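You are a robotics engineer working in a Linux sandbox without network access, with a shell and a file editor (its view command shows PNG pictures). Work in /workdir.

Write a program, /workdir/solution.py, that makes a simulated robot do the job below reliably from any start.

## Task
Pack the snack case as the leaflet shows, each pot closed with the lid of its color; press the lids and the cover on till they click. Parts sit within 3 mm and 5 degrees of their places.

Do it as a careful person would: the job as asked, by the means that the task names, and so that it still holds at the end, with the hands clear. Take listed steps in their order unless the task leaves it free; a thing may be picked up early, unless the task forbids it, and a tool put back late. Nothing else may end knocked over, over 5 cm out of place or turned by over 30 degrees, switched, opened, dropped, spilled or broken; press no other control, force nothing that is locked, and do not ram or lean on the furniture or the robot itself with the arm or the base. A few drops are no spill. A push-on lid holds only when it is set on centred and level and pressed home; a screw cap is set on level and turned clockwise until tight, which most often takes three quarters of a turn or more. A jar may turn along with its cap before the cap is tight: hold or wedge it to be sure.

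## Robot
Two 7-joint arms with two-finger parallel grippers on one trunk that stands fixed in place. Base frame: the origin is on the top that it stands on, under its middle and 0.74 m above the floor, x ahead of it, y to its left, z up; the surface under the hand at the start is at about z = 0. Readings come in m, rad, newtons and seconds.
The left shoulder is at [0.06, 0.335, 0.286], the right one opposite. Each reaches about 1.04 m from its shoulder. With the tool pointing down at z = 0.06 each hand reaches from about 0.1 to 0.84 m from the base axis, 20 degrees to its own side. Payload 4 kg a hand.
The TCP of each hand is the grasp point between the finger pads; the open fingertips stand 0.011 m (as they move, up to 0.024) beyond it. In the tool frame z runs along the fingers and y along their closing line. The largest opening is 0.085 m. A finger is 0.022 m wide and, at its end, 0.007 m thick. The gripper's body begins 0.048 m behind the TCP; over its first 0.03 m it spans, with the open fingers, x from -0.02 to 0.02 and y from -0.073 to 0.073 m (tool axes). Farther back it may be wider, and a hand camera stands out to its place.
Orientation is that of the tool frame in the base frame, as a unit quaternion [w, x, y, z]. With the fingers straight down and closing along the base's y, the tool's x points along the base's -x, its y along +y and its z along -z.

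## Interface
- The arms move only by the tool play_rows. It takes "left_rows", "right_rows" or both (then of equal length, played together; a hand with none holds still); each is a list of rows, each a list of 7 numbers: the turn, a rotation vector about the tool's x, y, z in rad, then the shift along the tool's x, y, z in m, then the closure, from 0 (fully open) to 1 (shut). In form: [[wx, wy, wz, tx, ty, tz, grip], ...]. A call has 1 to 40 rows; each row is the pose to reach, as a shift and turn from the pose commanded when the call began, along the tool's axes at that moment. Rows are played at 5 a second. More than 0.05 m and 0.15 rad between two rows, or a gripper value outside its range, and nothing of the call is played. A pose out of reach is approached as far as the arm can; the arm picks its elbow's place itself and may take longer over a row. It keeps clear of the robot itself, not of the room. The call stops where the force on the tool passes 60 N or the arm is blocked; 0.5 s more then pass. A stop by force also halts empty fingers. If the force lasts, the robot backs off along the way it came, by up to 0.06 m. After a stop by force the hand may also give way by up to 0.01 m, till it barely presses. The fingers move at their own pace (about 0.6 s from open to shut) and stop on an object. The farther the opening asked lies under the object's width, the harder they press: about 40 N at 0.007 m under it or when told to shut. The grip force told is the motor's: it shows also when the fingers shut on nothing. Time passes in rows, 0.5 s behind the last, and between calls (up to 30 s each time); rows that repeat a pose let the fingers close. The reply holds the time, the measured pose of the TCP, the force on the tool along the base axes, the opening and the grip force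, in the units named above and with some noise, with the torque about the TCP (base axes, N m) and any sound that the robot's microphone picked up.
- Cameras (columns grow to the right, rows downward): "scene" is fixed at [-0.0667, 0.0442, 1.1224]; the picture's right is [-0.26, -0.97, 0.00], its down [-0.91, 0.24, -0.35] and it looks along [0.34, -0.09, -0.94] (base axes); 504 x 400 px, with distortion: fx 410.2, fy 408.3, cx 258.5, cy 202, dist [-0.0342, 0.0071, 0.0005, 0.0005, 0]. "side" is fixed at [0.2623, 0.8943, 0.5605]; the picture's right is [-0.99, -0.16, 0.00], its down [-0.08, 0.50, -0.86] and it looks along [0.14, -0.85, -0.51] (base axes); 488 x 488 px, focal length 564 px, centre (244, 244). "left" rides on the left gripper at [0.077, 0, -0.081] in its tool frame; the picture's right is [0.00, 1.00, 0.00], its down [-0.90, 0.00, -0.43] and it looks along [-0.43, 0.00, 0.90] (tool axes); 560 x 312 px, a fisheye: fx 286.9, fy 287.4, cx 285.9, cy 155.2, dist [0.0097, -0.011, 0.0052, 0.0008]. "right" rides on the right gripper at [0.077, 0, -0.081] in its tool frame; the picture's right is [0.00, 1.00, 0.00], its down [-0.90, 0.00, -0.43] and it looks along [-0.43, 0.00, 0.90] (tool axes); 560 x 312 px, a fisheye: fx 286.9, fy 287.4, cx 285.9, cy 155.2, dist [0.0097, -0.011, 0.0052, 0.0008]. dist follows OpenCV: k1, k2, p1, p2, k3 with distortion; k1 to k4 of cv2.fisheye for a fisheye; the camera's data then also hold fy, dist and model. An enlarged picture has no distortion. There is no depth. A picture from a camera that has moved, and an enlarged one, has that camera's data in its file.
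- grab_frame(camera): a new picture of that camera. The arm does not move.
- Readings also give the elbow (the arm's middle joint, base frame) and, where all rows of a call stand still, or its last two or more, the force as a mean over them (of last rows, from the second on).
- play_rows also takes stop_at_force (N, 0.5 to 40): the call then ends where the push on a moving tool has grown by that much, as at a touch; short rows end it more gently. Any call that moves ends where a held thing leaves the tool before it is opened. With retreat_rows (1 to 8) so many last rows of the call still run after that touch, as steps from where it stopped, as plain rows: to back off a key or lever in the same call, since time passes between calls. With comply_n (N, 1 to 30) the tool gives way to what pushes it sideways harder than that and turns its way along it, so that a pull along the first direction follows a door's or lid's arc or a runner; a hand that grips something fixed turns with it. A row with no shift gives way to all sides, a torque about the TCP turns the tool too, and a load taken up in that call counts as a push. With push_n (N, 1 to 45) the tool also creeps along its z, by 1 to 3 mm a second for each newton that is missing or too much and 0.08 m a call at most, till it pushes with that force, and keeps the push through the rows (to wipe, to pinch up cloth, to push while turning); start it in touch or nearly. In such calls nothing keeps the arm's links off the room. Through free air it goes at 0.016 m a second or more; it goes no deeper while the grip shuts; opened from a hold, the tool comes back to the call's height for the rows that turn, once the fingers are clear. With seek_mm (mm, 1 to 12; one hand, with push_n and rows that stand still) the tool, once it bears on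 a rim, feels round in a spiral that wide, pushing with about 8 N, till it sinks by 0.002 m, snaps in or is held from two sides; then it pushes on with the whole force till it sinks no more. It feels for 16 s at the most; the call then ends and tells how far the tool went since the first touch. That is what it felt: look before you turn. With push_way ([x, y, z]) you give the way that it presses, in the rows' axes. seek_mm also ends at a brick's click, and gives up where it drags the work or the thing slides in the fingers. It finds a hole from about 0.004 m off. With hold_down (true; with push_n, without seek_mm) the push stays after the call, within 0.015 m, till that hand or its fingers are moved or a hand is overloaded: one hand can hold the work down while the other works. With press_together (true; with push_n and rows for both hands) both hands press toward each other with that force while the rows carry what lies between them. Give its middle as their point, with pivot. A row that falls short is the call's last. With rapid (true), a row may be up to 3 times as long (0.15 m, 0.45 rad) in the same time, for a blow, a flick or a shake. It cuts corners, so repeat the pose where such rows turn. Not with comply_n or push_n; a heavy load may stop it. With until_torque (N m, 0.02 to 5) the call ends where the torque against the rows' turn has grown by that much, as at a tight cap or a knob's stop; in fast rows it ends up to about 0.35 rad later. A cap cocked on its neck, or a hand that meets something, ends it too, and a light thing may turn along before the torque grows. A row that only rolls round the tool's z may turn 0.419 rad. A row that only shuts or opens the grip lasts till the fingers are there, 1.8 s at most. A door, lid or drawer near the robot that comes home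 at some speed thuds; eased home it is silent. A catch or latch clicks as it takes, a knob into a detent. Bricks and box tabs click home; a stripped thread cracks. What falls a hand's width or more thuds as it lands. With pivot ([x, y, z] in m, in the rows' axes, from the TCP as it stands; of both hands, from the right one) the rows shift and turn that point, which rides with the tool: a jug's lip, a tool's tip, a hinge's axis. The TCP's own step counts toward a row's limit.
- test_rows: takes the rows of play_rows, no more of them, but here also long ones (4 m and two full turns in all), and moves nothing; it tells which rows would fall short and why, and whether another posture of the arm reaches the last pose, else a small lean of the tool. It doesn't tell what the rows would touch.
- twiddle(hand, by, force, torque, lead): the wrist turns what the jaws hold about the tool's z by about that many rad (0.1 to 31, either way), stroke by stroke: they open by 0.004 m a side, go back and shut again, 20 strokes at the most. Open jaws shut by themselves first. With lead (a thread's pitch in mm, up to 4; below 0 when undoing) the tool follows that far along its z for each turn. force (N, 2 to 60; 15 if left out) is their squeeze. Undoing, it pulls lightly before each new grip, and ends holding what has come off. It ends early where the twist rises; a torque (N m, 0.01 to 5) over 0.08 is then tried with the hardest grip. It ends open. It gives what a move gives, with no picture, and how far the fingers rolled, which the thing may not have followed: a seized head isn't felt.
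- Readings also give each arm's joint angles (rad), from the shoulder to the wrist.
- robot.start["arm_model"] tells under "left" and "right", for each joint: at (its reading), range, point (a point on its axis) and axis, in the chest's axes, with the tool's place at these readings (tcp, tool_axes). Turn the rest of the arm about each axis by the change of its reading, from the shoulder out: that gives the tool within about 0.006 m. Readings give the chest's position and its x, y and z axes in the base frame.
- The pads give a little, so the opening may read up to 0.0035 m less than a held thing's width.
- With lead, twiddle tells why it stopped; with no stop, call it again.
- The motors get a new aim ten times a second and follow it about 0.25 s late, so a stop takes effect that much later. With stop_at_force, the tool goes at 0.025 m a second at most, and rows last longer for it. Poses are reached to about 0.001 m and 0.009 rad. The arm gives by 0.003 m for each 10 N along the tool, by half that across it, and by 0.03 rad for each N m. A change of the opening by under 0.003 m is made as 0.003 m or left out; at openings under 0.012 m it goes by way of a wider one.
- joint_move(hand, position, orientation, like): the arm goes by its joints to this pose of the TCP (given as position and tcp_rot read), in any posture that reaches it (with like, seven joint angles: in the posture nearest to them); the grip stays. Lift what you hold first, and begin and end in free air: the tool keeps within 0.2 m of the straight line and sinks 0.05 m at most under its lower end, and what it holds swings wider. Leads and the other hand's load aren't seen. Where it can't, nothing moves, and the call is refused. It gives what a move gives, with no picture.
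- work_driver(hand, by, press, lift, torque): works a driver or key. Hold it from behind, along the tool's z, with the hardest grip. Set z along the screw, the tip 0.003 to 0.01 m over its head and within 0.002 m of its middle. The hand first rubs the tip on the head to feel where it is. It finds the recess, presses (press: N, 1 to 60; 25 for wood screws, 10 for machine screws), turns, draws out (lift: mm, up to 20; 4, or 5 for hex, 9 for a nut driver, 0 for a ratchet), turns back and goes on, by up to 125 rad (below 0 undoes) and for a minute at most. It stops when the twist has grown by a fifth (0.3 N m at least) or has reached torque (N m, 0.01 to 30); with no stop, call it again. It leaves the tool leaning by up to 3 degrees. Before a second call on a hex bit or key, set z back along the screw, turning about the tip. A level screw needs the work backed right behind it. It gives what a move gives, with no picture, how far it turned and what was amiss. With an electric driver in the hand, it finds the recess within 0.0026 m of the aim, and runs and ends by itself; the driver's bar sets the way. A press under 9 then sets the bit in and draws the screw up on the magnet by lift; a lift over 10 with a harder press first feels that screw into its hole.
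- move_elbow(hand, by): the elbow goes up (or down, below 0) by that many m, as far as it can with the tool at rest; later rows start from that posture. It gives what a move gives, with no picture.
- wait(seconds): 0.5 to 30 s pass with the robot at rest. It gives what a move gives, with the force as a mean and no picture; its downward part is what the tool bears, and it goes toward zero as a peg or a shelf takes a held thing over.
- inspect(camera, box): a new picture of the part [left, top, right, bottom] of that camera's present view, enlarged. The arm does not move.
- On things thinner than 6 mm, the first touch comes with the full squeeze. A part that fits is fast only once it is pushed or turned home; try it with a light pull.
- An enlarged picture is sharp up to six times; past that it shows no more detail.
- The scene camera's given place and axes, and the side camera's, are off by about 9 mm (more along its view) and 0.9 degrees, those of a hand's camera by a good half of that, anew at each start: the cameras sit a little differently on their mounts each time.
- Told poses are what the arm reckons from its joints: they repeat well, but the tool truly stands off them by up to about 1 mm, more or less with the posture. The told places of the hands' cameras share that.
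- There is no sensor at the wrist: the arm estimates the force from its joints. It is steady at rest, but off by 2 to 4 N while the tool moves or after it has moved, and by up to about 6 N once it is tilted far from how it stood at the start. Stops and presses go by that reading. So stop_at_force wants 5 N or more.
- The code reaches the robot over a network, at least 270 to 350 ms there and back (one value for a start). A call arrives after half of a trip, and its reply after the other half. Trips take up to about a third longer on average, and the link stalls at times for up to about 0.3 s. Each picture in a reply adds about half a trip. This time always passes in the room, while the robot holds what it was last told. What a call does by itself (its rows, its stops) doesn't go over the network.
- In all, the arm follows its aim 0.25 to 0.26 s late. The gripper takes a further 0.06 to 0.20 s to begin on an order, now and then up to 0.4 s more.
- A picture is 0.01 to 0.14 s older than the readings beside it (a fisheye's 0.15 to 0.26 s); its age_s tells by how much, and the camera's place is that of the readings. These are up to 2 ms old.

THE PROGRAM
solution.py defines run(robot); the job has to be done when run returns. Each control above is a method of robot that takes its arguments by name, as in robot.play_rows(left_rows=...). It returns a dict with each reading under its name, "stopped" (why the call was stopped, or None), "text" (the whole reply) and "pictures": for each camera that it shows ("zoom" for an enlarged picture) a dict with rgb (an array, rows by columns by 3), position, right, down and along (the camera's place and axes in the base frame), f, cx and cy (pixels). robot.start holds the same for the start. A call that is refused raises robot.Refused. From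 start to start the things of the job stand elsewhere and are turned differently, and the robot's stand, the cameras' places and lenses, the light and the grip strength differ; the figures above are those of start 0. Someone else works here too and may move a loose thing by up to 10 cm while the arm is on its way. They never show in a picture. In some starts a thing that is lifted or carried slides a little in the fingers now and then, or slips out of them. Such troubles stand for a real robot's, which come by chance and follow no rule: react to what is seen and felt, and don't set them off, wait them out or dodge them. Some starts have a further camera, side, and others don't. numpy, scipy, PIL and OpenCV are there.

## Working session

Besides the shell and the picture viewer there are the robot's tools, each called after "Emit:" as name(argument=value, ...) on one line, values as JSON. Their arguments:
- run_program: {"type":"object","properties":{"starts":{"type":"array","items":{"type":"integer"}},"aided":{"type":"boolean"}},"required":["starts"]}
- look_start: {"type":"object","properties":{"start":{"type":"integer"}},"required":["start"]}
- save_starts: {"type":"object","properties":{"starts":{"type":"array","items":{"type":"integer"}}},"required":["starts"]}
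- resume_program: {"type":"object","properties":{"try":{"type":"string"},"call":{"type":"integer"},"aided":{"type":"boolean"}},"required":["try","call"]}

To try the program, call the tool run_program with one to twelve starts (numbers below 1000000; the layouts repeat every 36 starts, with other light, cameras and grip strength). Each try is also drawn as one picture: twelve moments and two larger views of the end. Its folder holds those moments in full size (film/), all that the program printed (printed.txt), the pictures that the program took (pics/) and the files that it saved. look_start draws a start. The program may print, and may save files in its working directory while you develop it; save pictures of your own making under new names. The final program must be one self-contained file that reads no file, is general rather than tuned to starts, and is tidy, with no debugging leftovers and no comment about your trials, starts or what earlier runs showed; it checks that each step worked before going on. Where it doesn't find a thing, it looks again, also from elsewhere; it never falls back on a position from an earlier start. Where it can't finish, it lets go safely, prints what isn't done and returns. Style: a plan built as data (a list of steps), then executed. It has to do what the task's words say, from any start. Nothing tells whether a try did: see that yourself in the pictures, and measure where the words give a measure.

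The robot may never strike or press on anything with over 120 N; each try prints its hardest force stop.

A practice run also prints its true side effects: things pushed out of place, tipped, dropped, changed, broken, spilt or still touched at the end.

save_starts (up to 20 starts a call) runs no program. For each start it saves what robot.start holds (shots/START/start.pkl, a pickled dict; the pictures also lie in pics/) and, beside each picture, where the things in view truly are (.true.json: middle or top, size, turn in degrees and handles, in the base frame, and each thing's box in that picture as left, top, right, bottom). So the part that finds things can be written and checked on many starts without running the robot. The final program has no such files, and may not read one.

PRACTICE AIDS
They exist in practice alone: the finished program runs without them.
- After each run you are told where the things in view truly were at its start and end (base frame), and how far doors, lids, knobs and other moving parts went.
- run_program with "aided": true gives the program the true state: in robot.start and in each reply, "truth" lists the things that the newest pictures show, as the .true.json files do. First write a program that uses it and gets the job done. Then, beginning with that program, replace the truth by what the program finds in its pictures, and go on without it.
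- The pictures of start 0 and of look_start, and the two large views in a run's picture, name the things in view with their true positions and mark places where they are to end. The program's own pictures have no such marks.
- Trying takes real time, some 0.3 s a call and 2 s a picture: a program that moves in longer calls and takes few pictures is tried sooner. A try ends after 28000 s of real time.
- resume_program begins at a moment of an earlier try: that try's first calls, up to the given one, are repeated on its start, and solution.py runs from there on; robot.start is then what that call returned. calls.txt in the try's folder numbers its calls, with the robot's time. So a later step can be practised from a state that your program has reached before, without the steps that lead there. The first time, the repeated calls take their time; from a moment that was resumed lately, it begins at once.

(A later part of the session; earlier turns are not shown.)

```bash
cd /workdir; cat src/c_arm.py
```

```text
# ---------------------------------------------------------------------------------
# Clearance and reach
# ---------------------------------------------------------------------------------

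FULL_OPENING = 0.085
PAD_HALF_WIDTH = 0.011
UPPER_ARM, FOREARM, WRIST_TO_TCP = 0.4208, 0.3143, 0.3095
SHOULDERS = {"left": np.array([0.06, 0.335, 0.286]), "right": np.array([0.06, -0.335, 0.286])}


def prism(x=0.0, y=0.0, half=(0.0, 0.0), radius=0.0, top=0.0, slope=0.0):
    """An upright solid with rounded corners; its top may rise along its y."""
    return [x, y, 0.0, *half, radius, top, slope]


# The post in the middle, and the feet of the arms with the margin that the robot keeps from them.
ROBOT_SOLIDS = [prism(radius=0.045, top=0.05), prism(-0.008, 0, (0.082, 0.020), 0.004, 0.106),
                prism(-0.06, 0, (0.06, 0.0), 0.018, 0.33),
                *(prism(*shoulder[:2], radius=0.068, top=0.35) for shoulder in SHOULDERS.values())]
SIDE_WALL = prism(0, -1.2, (2.0, 0.5), top=2.0)


def box_around(thing, where):
    """One prism that holds a tilted thing."""
    longest = max(where[:2, :3].T * np.array(thing.size)[:, None], key=np.linalg.norm)
    level = upright(middle_of(thing, where), math.atan2(*longest[::-1]))
    half = corners_of(thing, inverse(level) @ where).max(0)
    return np.array([[*level[:2, 3], yaw_of(level), *half[:2], 0, level[2, 3] + half[2], 0]])


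def solids_of(thing, where):
    """The prisms that a thing fills, in the base frame."""
    if not is_upright(where):
        return box_around(thing, where)
    half_x, half_y, height = thing.size[0] / 2, thing.size[1] / 2, thing.size[2]
    if thing.kind in ("case", "tray"):
        wall = 0.0015 if thing.kind == "case" else 0.003
        solids = [prism(0, side * (half_y - wall), (half_x, wall), top=height) for side in (-1, 1)]
        solids += [prism(side * (half_x - wall), 0, (wall, half_y), top=height) for side in (-1, 1)]
    elif thing.kind == "leaflet":
        solids = [prism(0, 0.02, (half_x + 0.01, half_y + 0.025), top=height / 2 + 0.065, slope=height / half_y / 2),
                  prism(0, half_y + 0.54, (2.0, 0.5), top=2.0)]     # the wall behind it
    elif thing.kind == "cover":
        solids = [prism(half=(half_x, half_y), top=height - HANDLE[2]),
                  prism(half=(HANDLE[0] / 2, HANDLE[1] / 2), top=height)]
    elif is_round(thing):
        solids = [prism(radius=half_x, top=height)]
    else:
        solids = [prism(half=(half_x, half_y), top=height)]
    solids = np.array(solids)
    level = upright(where[:3, 3], yaw_of(where))
    solids[:, :2] = apply(level, solids[:, :3])[:, :2]
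    solids[:, 2] = yaw_of(where)
    solids[:, 6] += where[2, 3]
    return solids


def gaps_between(balls, tools, solids):
    """For each solid and each tool pose, the least gap to the tool's balls (x, y, z, radius)."""
    points = apply(np.asarray(tools), balls[:, :3])
    gaps = np.ones((len(solids), len(points)))
    low, high = points.min((0, 1)) - 0.08, points.max((0, 1)) + 0.08
    for index, (x, y, yaw, half_x, half_y, radius, top, slope) in enumerate(solids):
        span = math.hypot(half_x, half_y) + radius
        if not (low[0] - span < x < high[0] + span and low[1] - span < y < high[1] + span):
            continue
        dx, dy = points[..., 0] - x, points[..., 1] - y
        along = dx * math.cos(yaw) + dy * math.sin(yaw)
        across = dy * math.cos(yaw) - dx * math.sin(yaw)
        out_x, out_y = np.abs(along) - half_x, np.abs(across) - half_y
        beside = (np.hypot(np.maximum(out_x, 0), np.maximum(out_y, 0))
                  + np.minimum(np.maximum(out_x, out_y), 0) - radius)
        above = (points[..., 2] - top - slope * across) / math.hypot(1, slope)
        gap = np.maximum(beside, above) if slope else np.where(
            (beside > 0) & (above > 0), np.hypot(beside, above), np.maximum(beside, above))
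        gaps[index] = (gap - balls[:, 3]).min(-1)
    return gaps


def clearance(balls, tools, solids):
    return gaps_between(balls, tools, solids).min(0)


def tip_reach(opening):
    """How far the fingertips stand beyond the TCP; they swing on a four-bar linkage."""
    return math.sqrt(0.0575 ** 2 - (0.037 - (FULL_OPENING - opening) / 2) ** 2) - 0.033


def hand_balls(opening):
    """Balls (x, y, z, radius in the tool frame) that trace the outside of a hand."""
    inner, tip = opening / 2, tip_reach(opening)
    finger = [(inner + 0.002, tip - 0.002, 0.009), (inner + 0.005, tip - 0.002, 0.009),
              (inner + 0.005, tip - 0.012, 0.009), (inner + 0.005, tip - 0.024, 0.009),
              (inner + 0.005, tip - 0.035, 0.009), (inner + 0.011, tip - 0.009, 0.005),
              (inner + 0.011, tip - 0.022, 0.005), (inner + 0.011, tip - 0.035, 0.005)]
    finger += [(inner + out, tip - 0.033 - out / 2, 0.012) for out in np.arange(0.014, 0.03, 0.003)]
    finger += [(y, z, 0.011) for y, z in np.linspace((inner + 0.03, tip - 0.052), (0.066, -0.072), 5)]
    balls = [(along * x, side * y, z, 0.002)
             for y, z, x in finger for side in (-1, 1) for along in (-1, -0.5, 0, 0.5, 1)]
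    balls += [(0, side * 0.018, z, 0.022) for side in (-1, 0, 1) for z in (-0.068, -0.085)]
    balls += [(0, 0, -z, 0.044) for z in np.arange(0.125, 0.3, 0.035)] + [(0, 0, -WRIST_TO_TCP, 0.06)]
    balls += [(-0.042, 0, -0.09, 0.022), (-0.042, 0, -0.11, 0.022), (0.078, 0, -0.095, 0.026)]
    balls += [(0.058, y, -0.15, 0.028) for y in (-0.025, 0, 0.025)]
    return np.array(balls)


def load_balls(thing, grip):
    """Balls that trace a thing held with the pose `grip` in the tool frame."""
    counts = [max(2, round(side / 0.015)) for side in thing.size[:2]]
    grid = itertools.product(*[np.linspace(-side / 2, side / 2, count)
                               for side, count in zip(thing.size, counts)], (0, thing.size[2]))
    points = apply(grip, np.array(list(grid)))
    return np.c_[points, np.full(len(points), 0.002)]


def posture(hand, tools):
    """The reach to spare, and the twist of the camera from facing the elbow, with the elbow up."""
    tools = np.asarray(tools)
    pointing = tools[:, :3, 2]
    wrist = tools[:, :3, 3] - WRIST_TO_TCP * pointing - SHOULDERS[hand]
    span = np.linalg.norm(wrist, axis=1)
    line = unit(wrist)
    ahead = (UPPER_ARM ** 2 - FOREARM ** 2 + span ** 2) / (2 * span)
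    rise = np.sqrt(np.maximum(UPPER_ARM ** 2 - ahead ** 2, 0))
    elbow = ahead[:, None] * line + rise[:, None] * unit(UP - line[:, 2:] * line)
    forearm = unit(wrist - elbow)
    aligned = np.sum(forearm * pointing, axis=1)
    back = unit(aligned[:, None] * pointing - forearm)
    twist = np.arctan2(np.sum(back * tools[:, :3, 1], axis=1), np.sum(back * tools[:, :3, 0], axis=1))
    bend = np.arccos(np.clip(aligned, -1, 1))
    outward = -np.sum(back[:, :2] * unit(wrist[:, :2]), axis=1)
    elbow_out = np.sum(elbow[:, :2] * unit(wrist[:, :2]), axis=1)
    x, y, _ = (wrist + SHOULDERS[hand]).T
    off_the_post = np.maximum(x - 0.01, y * np.sign(SHOULDERS[hand][1]))
    spare = np.min([span - 0.248, 0.728 - span, np.linalg.norm(wrist[:, :2], axis=1) - 0.12, off_the_post,
                    elbow_out - 0.03, (bend - 0.25) / 4, (2.0 - bend) / 4, outward / 4], axis=0)
    return spare, twist % (2 * math.pi)


# ---------------------------------------------------------------------------------
# Moving the arms
# ---------------------------------------------------------------------------------

DEAD_TWIST = 0.12    # the last joint's ends lie this near to a twist of 0 and of a full turn
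TRAVEL_GAP, LEAFLET_GAP = 0.008, 0.025
RESTS = {"left": (0.25, 0.68, 0.25), "right": (0.27, -0.57, 0.25)}
ZOOM_BOX = [146, 0, 426, 280]


class Arm:
    """One arm: its readings, and checked moves of its tool."""

    def __init__(self, robot, hand):
        self.robot, self.hand = robot, hand
        self.reply = robot.start
        self.aim = self.tool
        self.opening = min(self.width, FULL_OPENING)
        self.load = None
        self.grip = None            # the load's pose in the tool frame
        self.span = None            # the load's width between the fingers
        self.clicks = 0
        self.camera = inverse(self.tool) @ camera_pose(robot.start["pictures"][hand])
        self.mount = np.eye(4)      # how far the camera sits off its told place
        self.gains = np.ones(3)
        self.side = np.sign(SHOULDERS[hand][1])
        self.rest = tool_pose(RESTS[hand], -self.side * math.pi / 2)

    def read(self, name):
        return self.reply[f"{self.hand}_{name}"]

    @property
    def tool(self):
        w, x, y, z = self.read("tcp_rot")
        return pose(self.read("position"), Rotation.from_quat([x, y, z, w]).as_rotvec())

    @property
    def width(self):
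        return self.read("grip_width")

    @property
    def twist(self):
        """The twist as `posture` has it, on the turn that the last joint is on."""
        joint = self.read("joint angles")[6]
        rough = math.pi - self.side * joint
        return rough + wrap(posture(self.hand, [self.tool])[1][0] - rough)

    @property
    def held(self):
        """Where the load is."""
        return self.tool @ self.grip

    def holds(self):
        """Whether the load still keeps the fingers apart."""
        return self.opening + 0.0015 < self.width < self.span + 0.003

    def picture(self, zoom=False):
        """A picture from the hand's camera, its place made to agree with the tool's reading."""
        if zoom:
            picture = self.robot.inspect(camera=self.hand, box=ZOOM_BOX)["pictures"]["zoom"]
        else:
            picture = self.robot.grab_frame(camera=self.hand)["pictures"][self.hand]
        told = camera_pose(picture) @ inverse(self.camera)
        return {**picture, "position": picture["position"] + (self.tool - told)[:3, 3]}

    def look(self, zoom=False):
        return View(self.picture(zoom), self.mount, self.gains, finger_blocks(self.tool, self.width))

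    def solids(self):
        """The room that the other arm has to leave to this hand, its forearm and its load."""
        tcp, camera, wrist = apply(self.tool, [(0, 0, 0), self.camera[:3, 3], (0, 0, -WRIST_TO_TCP)])
        spots = [(tcp, 0.085), (camera, 0.055)]
        spots += [(spot, 0.08) for spot in np.linspace(wrist, self.read("elbow"), 4)[:3]]
        solids = [prism(*spot[:2], radius=radius, top=1.0) for spot, radius in spots]
        return solids if self.load is None else np.vstack([solids, solids_of(self.load, self.held)])

    def rows(self, tools):
        """Tool poses as rows, with the turn running on past half a circle."""
        closure = float(np.clip(1 - self.opening / FULL_OPENING, 0, 1))
        rows, last = [], np.zeros(3)
        for relative in inverse(self.aim) @ np.asarray(tools):
            turn = turn_of(relative)
            last = min(turn, turn - 2 * math.pi * unit(turn), key=lambda way: np.linalg.norm(way - last))
            rows.append([*last.tolist(), *relative[:3, 3].tolist(), closure])
        return {f"{self.hand}_rows": rows}

    def play(self, tools, **options):
        """Play tool poses as rows, 40 to a call; tells whether all of them were played."""
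        for first in range(0, len(tools), 40):
            part = tools[first:first + 40]
            self.reply = self.robot.play_rows(**self.rows(part), **options)
            self.aim = self.tool
            self.clicks += "snap" in self.reply["text"]
            if self.reply["stopped"] or "out of reach" in self.reply["text"]:
                return False
            error = inverse(self.tool) @ part[-1]
            if np.linalg.norm(error[:3, 3]) < 0.002 and "push_n" not in options:
                self.aim = self.tool @ pose(error[:3, 3] / 2, turn_of(error) / 2)
        return True

    def can_follow(self, path):
        """Ask the robot whether it could follow a path from where it is."""
        rows = paced([self.tool, *path], 0.06, 0.35)
        picks = np.unique(np.linspace(0, len(rows) - 1, 40).round().astype(int))
        try:
            reply = self.robot.test_rows(**self.rows([rows[index] for index in picks]))
        except self.robot.Refused:
            return False
        return "fall short" not in reply["text"]

    def routes(self, goal, solids):
        """Clear paths in reach, swinging about the shoulder; the plainest first."""
        start, twist, balls = self.tool, self.twist, self.balls()
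        (yaw, lean), (goal_yaw, goal_lean) = tool_angles(start), tool_angles(goal)
        end_twist = posture(self.hand, [goal])[1][0]
        heading = [math.atan2(*(apply(end, [[0, 0, -WRIST_TO_TCP]])[0] - SHOULDERS[self.hand])[1::-1])
                   for end in (start, goal)]
        rough = end_twist - twist + heading[1] - heading[0]
        turn = rough + wrap(goal_yaw - yaw - rough)
        shares = np.linspace(0, 1, 21)
        shoulder = SHOULDERS[self.hand] * (1, 1, 0)
        spokes = [complex(*(end[:2, 3] - shoulder[:2])) for end in (start, goal)]
        arc = np.interp(shares, (0, 1), np.abs(spokes)) * np.exp(1j * np.interp(shares, (0, 1), np.angle(spokes)))
        aside = 1j * np.exp(1j * np.angle(spokes[1] - spokes[0])) * np.sin(math.pi * shares)
        top = max(start[2, 3], goal[2, 3])
        shapes = sorted(itertools.product((0, 0.05, 0.11, 0.18), (0, 0.06, -0.06, 0.13, -0.13, 0.22, -0.22)),
                        key=lambda shape: 2 * shape[0] + abs(shape[1]))
        needs = np.minimum(np.where(solids[:, -1], LEAFLET_GAP, TRAVEL_GAP),
                           gaps_between(balls, [start, goal], solids).min(1) - 0.001)
        least = min(0.0, posture(self.hand, [start])[0][0] - 0.002)
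        for (lift, bulge), level in itertools.product(shapes, (False, True)):
            if lift and not level:
                continue
            track = arc + bulge * aside
            heights = np.interp(shares, (0, 1), [top + lift if level else end[2, 3] for end in (start, goal)])
            path = [tool_pose(shoulder + place, yaw + share * turn, lean + share * (goal_lean - lean))
                    for share, place in zip(shares, np.c_[track.real, track.imag, heights])] + [goal]
            spare, twists = posture(self.hand, [start, *path])
            twists = np.unwrap(twists)
            twists += twist - twists[0]
            inside = max(math.pi - DEAD_TWIST, abs(twist - math.pi) + 0.1)
            if (spare.min() >= least and np.abs(twists - math.pi).max() <= inside
                    and np.all(gaps_between(balls, path, solids).min(1) >= needs)):
                yield path

    def balls(self):
        balls = hand_balls(max(self.opening, self.width))
        return balls if self.load is None else np.vstack([balls, load_balls(self.load, self.grip)])

    def route(self, goal, solids, then=()):
        """A path to the goal that the robot confirms, with the poses `then` after it; or None."""
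        for path in itertools.islice(self.routes(goal, solids), 4):
            if self.can_follow([*path, *then]):
                return path
        return None

    def follow(self, path):
        step, turn = (0.045, 0.14) if self.load is None else (0.03, 0.12)
        if not self.play(paced([self.tool, *path], step, turn, eased=True) + [path[-1]]):
            raise Setback(f"the {self.hand} arm was held up on its way")

    def travel(self, goal, solids):
        path = self.route(goal, solids)
        if path is None:
            raise Setback(f"the {self.hand} arm has no clear way")
        self.follow(path)

    def glide(self, goal, step=0.02, **options):
        """Go straight to the goal; tells whether the tool got there."""
        return self.play(paced([self.tool, goal], step, 0.1), **options)

    def settle(self, goal):
        """Take up what the joints left of the way to the goal."""
        for _ in range(3):
            if same_pose(self.tool, goal, 0.0004, 0.004):
                break
            self.play(paced([self.tool, goal], 0.01, 0.05) + [goal])

    def set_opening(self, opening):
        self.opening = opening
        self.play([self.tool] * 2)

    def clasp(self, thing, grip):
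        """Close the fingers on a thing, and open them again unless they hold it; tells whether they do."""
        opening = self.opening
        self.load, self.grip = thing, flattened(thing, grip)
        self.span = width_in(thing, self.grip)
        self.set_opening(max(0, self.span - (BRITTLE_SQUEEZE if thing is CRACKERS else STYLES[thing.kind].squeeze)))
        if not self.holds():
            self.load = None
            self.set_opening(opening)
        return self.load is not None

    def release(self, gap):
        self.load = None
        self.set_opening(self.span + 2 * gap)


def paced(path, step, turn, eased=False):
    """Rows along a path that lie at most `step` and `turn` apart."""
    path = np.asarray(path)
    turns = Rotation.from_matrix(np.swapaxes(path[:-1, :3, :3], 1, 2) @ path[1:, :3, :3]).as_rotvec()
    shifts = np.diff(path[:, :3, 3], axis=0)
    efforts = np.maximum(np.linalg.norm(shifts, axis=1) / step, np.linalg.norm(turns, axis=1) / turn)
    marks = np.r_[0, np.cumsum(efforts + 1e-9)]
    paces = np.ones(math.ceil(marks[-1]))
    if eased:
        paces = np.r_[0.3, 0.7, paces[1:], 0.7, 0.3]
    rows = []
    for mark in np.cumsum(paces) / paces.sum() * marks[-1]:
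        leg = min(np.searchsorted(marks, mark) - 1, len(shifts) - 1)
        share = (mark - marks[leg]) / (marks[leg + 1] - marks[leg])
        rows.append(shifted(path[leg] @ pose(turn=turns[leg] * share), shifts[leg] * share))
    return rows
```

```bash
cd /workdir; cat src/d_grasp.py src/e_scene.py
```

```text
# ---------------------------------------------------------------------------------
# Choosing a grip
# ---------------------------------------------------------------------------------

HOVER = 0.075        # a hand looks at a thing from this far over its grip
LEANS = np.radians(np.arange(-35, 50, 5))
SIGHT_LINE = np.linspace((0.027, 0, -0.055, 0), (0.077, 0, -0.081 - HOVER, 0), 8)    # to the hovering camera
AWKWARD = 6.0        # a grasp that costs more serves only to set a thing aside


@dataclass(frozen=True)
class Style:
    """How a kind of thing is handled."""
    depths: dict        # heights of the fingertips over its underside, each with a cost
    gaps: tuple         # open on each side of it: to take it; to leave it, or where room is short
    squeeze: float      # opening asked under its width
    lean_cost: float
    carry: float        # height of its underside on the way
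    clear: float        # this far over its seat, it touches nothing
    watched: bool = False   # the other hand's camera has to see it in the fingers


STYLES = {
    "divider": Style({0.018: 0, 0.022: 0.4}, (0.008, 0.005), 0.008, 1.0, 0.095, 0.056, watched=True),
    "pot": Style({0.012: 0, 0.015: 0.4, 0.018: 0.8, 0.022: 1.2}, (0.004, 0.002), 0.008, 4.0, 0.074, 0.006),
    "lid": Style({0.0015: 0, 0.0077: 2.0}, (0.004, 0.002), 0.008, 8.0, 0.095, 0.012),
    "pack": Style({0.004: 0, 0.007: 0.4, 0.010: 0.8, 0.013: 1.2, 0.016: 1.6}, (0.004, 0.002), 0.007, 4.0, 0.074, 0.006),
    "cover": Style({0.014: 0}, (0.008, 0.005), 0.008, 8.0, 0.090, 0.015, watched=True),
}
BRITTLE_SQUEEZE = 0.0055


@dataclass
class Grasp:
    hand: str
    grip: np.ndarray    # the thing's pose in the tool frame
    seat: np.ndarray    # the pose that the thing is to be brought to; None to set it aside
    cost: float


def grip_width(thing):
    return HANDLE[1] if thing.kind == "cover" else thing.size[1]


def grip_middle(thing):
    return UP * (thing.size[2] - HANDLE[2] / 2 if thing.kind == "cover" else thing.size[2] / 2)


def width_in(thing, grip):
    """A thing's width along the line on which the fingers close."""
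    across = np.abs(grip[1, :3])
    if is_round(thing):
        return math.hypot(*across[:2]) * thing.size[0] + across[2] * thing.size[2]
    return across @ (HANDLE if thing.kind == "cover" else thing.size)


def flattened(thing, grip):
    """A thing's pose in the tool frame once the pads have turned it flat between them."""
    across = grip[1, :3]
    flat = unit(across * ((1, 1, 0) if is_round(thing) else np.abs(across) == np.abs(across).max()))
    return turned(grip, turn_between(flat, across), grip_middle(thing))


def can_stand(grip):
    """Whether the hand can lean far enough to set its load down upright."""
    return tilt_of(grip) > math.pi - 0.8


def grip_shapes(thing):
    """The ways to hold an upright thing: its poses in the tool frame, each with a cost."""
    style, width = STYLES[thing.kind], grip_width(thing)
    yaws = np.arange(24) * math.pi / 12 if is_round(thing) else (0, math.pi)
    shifts = {0.0: 0.0}
    if thing.kind == "divider":
        shifts = {shift: 15 * abs(shift) for shift in np.arange(-6, 7) * 0.01}
    for yaw, lean, shift, depth in itertools.product(yaws, LEANS, shifts, style.depths):
        overlap = thing.size[2] - depth
        if overlap < 0.007 and (abs(lean) > 0.2 or thing.kind != "lid"):
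            continue
        low_corner = (math.copysign(PAD_HALF_WIDTH, -lean) if lean else 0, 0, tip_reach(width))
        bite = min(PAD_HALF_WIDTH * math.cos(lean), 0.3 * overlap / max(abs(math.tan(lean)), 1e-9))
        corner_x = math.copysign(bite, lean) if lean else 0
        tool = upright((shift, 0, depth), yaw) @ tool_pose((corner_x, 0, 0), 0, lean) @ pose(-np.array(low_corner))
        yield inverse(tool), style.lean_cost * abs(lean) + 0.5 * (lean < 0) + shifts[shift] + style.depths[depth]


def rough_grips(thing, where):
    """The ways to hold a thing that has fallen over, from above and by its middle; a divider nearer to an end."""
    headings = np.arctan2(where[1, :3], where[0, :3])
    yaws = headings[2] + np.arange(24) * math.pi / 12 if is_round(thing) else np.add.outer(
        headings, np.arange(4) * math.pi / 2).ravel()
    shifts = (-0.06, -0.03, 0.03, 0.06) if thing.kind == "divider" else (0,)
    low = max(corners_of(thing, where)[:, 2].min(), 0) + 0.001 * (thing.kind != "divider")
    for yaw, lean, shift, depth in itertools.product(yaws, LEANS, shifts, (0.006, 0.002)):
        middle = apply(where, [grip_middle(thing) + (shift, 0, 0)])[0]
        depth = min(depth, (middle[2] - low - PAD_HALF_WIDTH * abs(math.sin(lean))) / math.cos(lean))
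        grip = inverse(tool_pose(middle, yaw, lean)) @ where
        flat = flattened(thing, grip)
        askew = np.linalg.norm(turn_of(inverse(grip) @ flat))
        if askew < (0.3 if is_round(thing) else 0.8) and width_in(thing, grip) < 0.066 and depth > -0.002:
            turning = math.pi - tilt_of(flat) if can_stand(flat) else 1.5 + 20 * (0.06 - abs(shift)) * bool(shift)
            yield (shifted(grip, UP * (tip_reach(width_in(thing, flat)) - depth)),
                   6 * askew + 3 * abs(lean) + 2 * turning - 200 * depth)


def ease(hand, tools, balls, solids):
    """What it costs a hand to work at these poses; infinite where it cannot."""
    tools = np.asarray(tools)
    spare, twist = posture(hand, tools)
    spare = np.minimum(spare, posture(hand, shifted(tools, UP * HOVER))[0])
    from_end = math.pi - np.abs(twist - math.pi)
    costs = np.full(len(tools), np.inf)
    able = (spare > 0.003) & (from_end > DEAD_TWIST + 0.08)
    if able.any():
        gap = clearance(balls, tools[able], solids)
        body_gap = clearance(balls, tools[able], ROBOT_SOLIDS)
        sight_gap = clearance(SIGHT_LINE, tools[able], ROBOT_SOLIDS[:3])
        cost = (400 * np.maximum(0.004 - gap, 0) + 20 * np.maximum(0.02 - gap, 0)
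                + 60 * np.maximum(0.025 - body_gap, 0) + 30 * np.maximum(0.025 - spare[able], 0)
                + 100 * np.maximum(0.025 - sight_gap, 0) + np.maximum(0.7 - from_end[able], 0))
        costs[able] = np.where((gap > 0.0005) & (body_gap > 0.003), cost, np.inf)
    return costs


def with_seats(hand, thing, grips, costs, seats, solids):
    """Grips as grasps, each with the seat that is easiest for it, if there are seats."""
    grips, costs = grips[np.isfinite(costs)], costs[np.isfinite(costs)]
    if not (seats and len(grips)):
        return [Grasp(hand, grip, None, cost) for grip, cost in zip(grips, costs)]
    leaving = hand_balls(grip_width(thing) + 2 * STYLES[thing.kind].gaps[1])
    totals = costs + np.array([ease(hand, seat @ inverse(grips), leaving, solids) for seat in seats])
    return [Grasp(hand, grip, seats[best], cost)
            for grip, best, cost in zip(grips, totals.argmin(0), totals.min(0)) if np.isfinite(cost)]


def grasps(thing, where, seats, solids, gap):
    """All ways for either hand to bring a thing to one of the seats, or just to take it; the best first."""
    shapes = list(grip_shapes(thing) if is_upright(where) else rough_grips(thing, where))
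    widths = [math.ceil(width_in(thing, grip) / 0.001 - 0.01) * 0.001 for grip, _ in shapes]
    found = []
    for hand, width in itertools.product(SHOULDERS, set(widths)):
        grips, costs = map(np.array, zip(*itertools.compress(shapes, np.equal(widths, width))))
        taking = np.vstack([hand_balls(width + 2 * gap), hand_balls(width + 0.001)])
        costs = costs + ease(hand, where @ inverse(grips), taking, solids)
        found += with_seats(hand, thing, grips, costs, seats, solids)
    return sorted(found, key=lambda grasp: grasp.cost)


def equal_seats(thing, seat):
    """The poses that count as a seat; a pack's print has to face as the leaflet shows."""
    count = 24 if is_round(thing) else 1 if thing.kind == "pack" else 2
    return [seat @ upright((0, 0, 0), 2 * math.pi * index / count) for index in range(count)]


# ---------------------------------------------------------------------------------
# From hand to hand
# ---------------------------------------------------------------------------------

MEETING = np.array([0.36, 0.0, 0.27])
BACK = pose((0, 0, -0.09))      # from where a hand comes straight in
PASSING_GAP = 0.006


def station(arm, tool):
    """The pose with the fingers down, beside the meeting place, from which a hand swings to a tool pose."""
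    swing = pose(MEETING + (0, arm.side * 0.22, 0), turn_between(tool[:3, 2], -UP))
    return swing @ shifted(tool, -tool[:3, 3])


def receiving_grasps(giver, taker, seats, solids):
    """The grasps on a hand's load that keep the other hand clear of it, the best first."""
    thing = giver.load
    grips, costs = map(np.array, zip(*grip_shapes(thing)))
    balls = hand_balls(grip_width(thing) + 2 * PASSING_GAP)
    gaps = np.ones(len(grips))
    for where, half in [*finger_blocks(np.eye(4), giver.span + PASSING_GAP), *body_blocks(np.eye(4))]:
        for back in (0, 0.015, 0.035):
            points = apply(inverse(where) @ giver.grip @ inverse(grips), balls[:, :3] - UP * back)
            beyond = np.linalg.norm(np.maximum(np.abs(points) - half, 0), axis=-1)
            gaps = np.minimum(gaps, (beyond - balls[:, 3]).min(1))
    costs = np.where(gaps > 0.0005, costs + 400 * np.maximum(0.008 - gaps, 0), np.inf)
    return sorted(with_seats(taker.hand, thing, grips, costs, seats, solids), key=lambda grasp: grasp.cost)


def meetings(giver, taker, between, solids):
    """The giver's tool poses at which the hands face each other, the taker's tool being at `between` from it."""
    facing = pose(turn=turn_between(unit(UP - between[:3, 2]), (0, -giver.side, 0)))
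    tools = np.array([pose(MEETING, (0, spin, 0)) @ facing for spin in np.arange(24) * math.pi / 12])
    costs = 4 * tools[:, 2, 2]
    for arm, poses in ((giver, tools), (taker, tools @ between)):
        costs += ease(arm.hand, poses, arm.balls(), solids) + 0.2 * np.abs(posture(arm.hand, poses)[1] - math.pi)
    return [tools[index] for index in np.argsort(costs) if np.isfinite(costs[index])]


# ---------------------------------------------------------------------------------
# Knowing where things are
# ---------------------------------------------------------------------------------

LOOKOUTS = [(0.36, 0.58), (0.43, 0.35), (0.38, 0.10)]     # of the left hand; the right one's are mirrored
SEARCH_SPOTS = [(x, side * y) for x, y in ((0.4, 0.0), (0.2, 0.15), (0.4, 0.3), (0.15, 0.45), (0.6, 0.4), (0.35, 0.6))
                for side in (1, -1)]
SEEN, FOUND, SURE = 0.18, 0.24, 0.31    # least scores of a thing: where it is expected, elsewhere, lying anyhow
SOLID = prism(radius=2.0, top=0.08)     # stands for all low things that are not found yet


class Scene:
    """The two arms, and where their cameras have seen the things."""

    def __init__(self, robot):
        self.arms = [Arm(robot, hand) for hand in SHOULDERS]
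        self.world = {}
        self.missing = {}   # things that are gone, with the places where they were last

    def other(self, arm):
        return self.arms[arm is self.arms[0]]

    def solids(self, *but):
        return np.vstack([solids_of(thing, where) for thing, where in self.world.items() if thing not in but]
                         or [SOLID])

    def obstacles(self, arm):
        """All that an arm has to keep clear of on its way."""
        return np.vstack([self.solids(), ROBOT_SOLIDS, SIDE_WALL, self.other(arm).solids()])

    def contents(self):
        """The things in and on the case, with their poses in its frame."""
        case = self.world[CASE]
        return {thing: inverse(case) @ where for thing, where in self.world.items()
                if thing.kind in STYLES and outside(CASE, case, where[None, :3, 3])[0] < 0}

    def move_case(self, where):
        self.world.update({thing: where @ place for thing, place in self.contents().items()})
        self.world[CASE] = where

    def park(self, arm):
        """Bring an arm out of the way; the other one goes first if it bars the way."""
        if distance(arm.tool, arm.rest) > 0.02:
            other = self.other(arm)
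            if not other.load and not arm.route(arm.rest, self.obstacles(arm)):
                other.travel(other.rest, self.obstacles(other))
            arm.travel(arm.rest, self.obstacles(arm))

    def doubt(self, thing):
        """Have a thing looked for anew before the work goes on."""
        self.missing[thing] = self.world[thing] if thing is CASE else self.world.pop(thing)

    def lose(self, thing):
        self.doubt(thing)
        raise Setback(f"the {thing.name} is not where it was")

    def go_to_best(self, arm, tools, costs, above=0.0):
        """Bring a hand to, or over, the easiest of some tool poses; returns that pose or None."""
        solids = self.obstacles(arm)
        costs = costs + ease(arm.hand, tools, hand_balls(max(arm.opening, arm.width)), solids)
        for tool in tools[np.argsort(costs)[:min(8, np.isfinite(costs).sum())]]:
            path = arm.route(shifted(tool, UP * above), solids, then=[tool])
            if path:
                arm.follow(path)
                return tool
        return None

    def aim_camera(self, arm, target, span, leans, heading_cost):
        """Bring a hand's camera to look at a point from `span` away; tells whether it got there."""
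        sight = unit(arm.camera[:3, 2] - 0.1 * arm.camera[:3, 1])
        lens = pose(-arm.camera[:3, 3] - span * sight)
        angles = list(itertools.product(np.arange(24) * math.pi / 12, leans))
        tools = np.array([tool_pose(target, yaw, lean) @ lens for yaw, lean in angles])
        costs = 2 * np.linalg.norm(tools[:, :3, 3] - SHOULDERS[arm.hand], axis=1)
        if not arm.load:
            arm.opening = FULL_OPENING
        return self.go_to_best(arm, tools, costs + [heading_cost(yaw) for yaw, _ in angles]) is not None

    def look_over(self, spot, span=0.3, leans=(-0.15, 0.05), shun=()):
        """A view on a place by the hand on its side, from none of the headings to shun; or None."""
        def heading_cost(yaw):
            return sum(4 * math.exp(-(wrap(yaw - heading) / 0.8) ** 2) for heading in shun)

        for arm in self.arms[::1 if spot[1] > 0 else -1]:
            self.park(self.other(arm))
            if self.aim_camera(arm, (*spot[:2], 0.02), span, leans, heading_cost):
                return arm.look()
        return None

    def survey(self):
        """Look the table over with both hands, calibrate their cameras and find all things."""
        self.park(self.arms[1])
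        views = []
        for arm in self.arms:
            views += self.calibrated(arm, self.sweep(arm))
            self.park(arm)
        self.move_case(fit(CASE, views, self.world[CASE], (0.004, 0.004, 0, 0, 0, 0.02)).where)
        self.find_leaflet(views)
        for thing in [*DIVIDERS, *TRAYS[::-1], COVER, *SMALL_THINGS]:
            if not self.spot(thing, views) and thing.kind != "tray":
                self.search(thing, SEARCH_SPOTS, views)

    def sweep(self, arm):
        """Views of a hand's side of the table."""
        shots = []
        for x, y in LOOKOUTS:
            arm.travel(tool_pose((x, arm.side * y, 0.27), -arm.side * math.pi / 2), self.obstacles(arm))
            shots.append((arm.picture(), finger_blocks(arm.tool, arm.width)))
        arm.gains = white_balance([picture for picture, _ in shots])
        return [View(picture, arm.mount, arm.gains, blocks) for picture, blocks in shots]

    def calibrated(self, arm, views):
        """The views and four more around the case, with the camera's true seat worked out from them."""
        if CASE not in self.world:
            if not self.spot(CASE, views, least=0.05):
                self.search(CASE, SEARCH_SPOTS, views)
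            self.find_leaflet(views)
        middle = self.world[CASE][:3, 3]
        heading = math.atan2(*(middle - SHOULDERS[arm.hand])[1::-1])
        tools = [tool_pose(middle + 0.14 * UP, heading + (quarter + 0.5) * math.pi / 2) for quarter in range(4)]
        for index in np.argsort(posture(arm.hand, tools)[1])[::-1 if arm.twist > math.pi else 1]:
            path = arm.route(tools[index], self.obstacles(arm))
            if path:
                arm.follow(path)
                views = [*views, arm.look()]
        arm.mount, self.world[CASE] = calibrate(views, self.world[CASE])
        if fit(CASE, views, self.world[CASE], (0.001, 0.001, 0, 0, 0, 0)).score < 2 * FOUND:
            raise Setback(f"the {arm.hand} camera's views of the case do not agree")
        return views

    def find_leaflet(self, views):
        """The leaflet stands behind the case and faces the robot."""
        blocks = blocks_in(self.world, LEAFLET)
        where = upright(self.world[CASE][:3, 3] + (0.26, 0, 0), -math.pi / 2)
        for spread in (0.06, 0.015):
            where = fit(LEAFLET, views, where, (spread, spread, 0, 0, 0, spread), blocks).where
        self.world[LEAFLET] = where

    def spot(self, thing, views, area=True, least=FOUND):
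        """Note a thing's place if the views show it."""
        if thing is TRAYS[1]:
            area = np.linalg.norm(MAP - self.world[LONG_DIVIDER][:3, 3], axis=-1) < 0.14
        moved_along = self.contents() if thing is CASE and CASE in self.world else ()
        others = {other: where for other, where in self.world.items() if other not in moved_along}
        found = [one for one in candidates(thing, views, others, area) if one.score > least and one.points > 30]
        if found and thing is CASE and CASE in self.world:
            self.move_case(found[0].where)
        elif found:
            self.world[thing] = found[0].where
        return bool(found)

    def examine(self, thing, where, expected):
        """Look at a place from three sides, and note how a thing lies there; tells whether it does."""
        views, headings = [], [yaw_of(where), yaw_of(where) + math.pi] if thing.kind == "divider" else []
        for _ in range(3):
            view = self.look_over(where[:3, 3], 0.3 if thing is CASE else 0.22, shun=headings)
            if view:
                views.append(view)
                headings.append(math.atan2(*(where[:3, 3] - view.eye)[1::-1]))
        if thing is CASE or len(views) < 2:
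            return self.spot(thing, views)
        self.measure_case(views[0], needed=False)
        area = np.linalg.norm(MAP[..., :2] - where[:2, 3], axis=-1) < 0.13
        hints = candidates(thing, views, self.world, area)
        groups = [[patch.where] for patch in colour_spots(thing, views, self.world, area)[:3]]
        if expected:
            groups.append([shifted(where, (x, y, 0)) for x, y in itertools.product((0, -0.025, 0.025), repeat=2)])
        for spots in groups:
            beneath = self.solids()[gaps_between(np.zeros((1, 4)), spots, self.solids()).min(1) < thing.size[0] / 2]
            heights = np.arange(0.005, min(beneath[:, 6].max(initial=0.006), 0.06), 0.02)
            sighting = lying_anyhow(thing, views, self.world, spots, heights, hints[:3])
            if sighting.score > SURE:
                self.world[thing] = sighting.where
                return True
        return False

    def search(self, thing, spots, views=()):
        """Look at one spot after the other, and examine the patches of a thing's colour, till it is found."""
        examined = []
        for spot in spots:
            views = [*views, *filter(None, [self.look_over(np.array(spot))])]
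            others = {other: where for other, where in self.world.items() if other is not thing}
            for patch in colour_spots(thing, views, others, True)[:3]:
                if all(distance(patch.where, other) > 0.05 for other in examined):
                    examined.append(patch.where)
                    if self.examine(thing, patch.where, expected=False):
                        return
        raise Setback(f"the {thing.name} is nowhere to be seen")

    def find_missing(self):
        for thing, last in list(self.missing.items()):
            if not self.examine(thing, last, expected=True):
                self.search(thing, [last[:2, 3], *sorted(SEARCH_SPOTS, key=lambda spot: math.dist(spot, last[:2, 3]))])
            del self.missing[thing]

    def free_places(self, near):
        """Places on the table or the snack tray with room around them, the nearest first."""
        spots = MAP[::4, ::4].reshape(-1, 3)
        spots = spots[(np.abs(spots[:, 0] - 0.4) < 0.13) & (np.abs(spots[:, 1]) < 0.6)]
        room = clearance(np.zeros((1, 4)), [pose(spot) for spot in spots], self.solids())
        for thing in self.world.keys() & (CASE, TRAYS[1]):
            room = np.minimum(room, outside(thing, self.world[thing], spots))
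        costs = np.linalg.norm(spots - near, axis=1) + 30 * np.maximum(0.07 - room, 0)
        return [spot + UP * floor_at(self.world, spot) for spot in spots[np.argsort(costs)[:12]]]

    def sight(self, thing, view, reach, blocks=(), turning=1.0):
        """Fit a thing near its known pose."""
        where = self.world[thing]
        turn = 0 if is_round(thing) and is_upright(where) else turning * min(0.3, 2 * reach / thing.size[0])
        return refit(thing, view, where, (reach, reach, 0, 0, 0, turn), [*blocks_in(self.world, thing), *blocks])

    def measure(self, thing, view, reach):
        """Renew the pose of a thing that has to be in view."""
        sighting = self.sight(thing, view, reach, turning=0.2 if thing is COVER and reach < 0.01 else 1.0)
        if sighting.score < SEEN:
            self.lose(thing)
        self.world[thing] = sighting.where

    def sight_case(self, view, blocks=(), height_spread=0.0):
        """Where a view shows the case, going also by the dividers in it; or None."""
        riders = [(thing, place) for thing, place in self.contents().items() if thing.kind == "divider"]
        sighting = refit(CASE, view, self.world[CASE], (0.012, 0.012, height_spread, 0, 0, 0.06),
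                         [*blocks_in(self.world), *blocks], riders=riders)
        return sighting.where if sighting.score > FOUND and sighting.points > 50 else None

    def measure_case(self, view, blocks=(), needed=True):
        where = self.sight_case(view, blocks)
        if where is not None:
            self.move_case(where)
        elif needed:
            self.lose(CASE)
```

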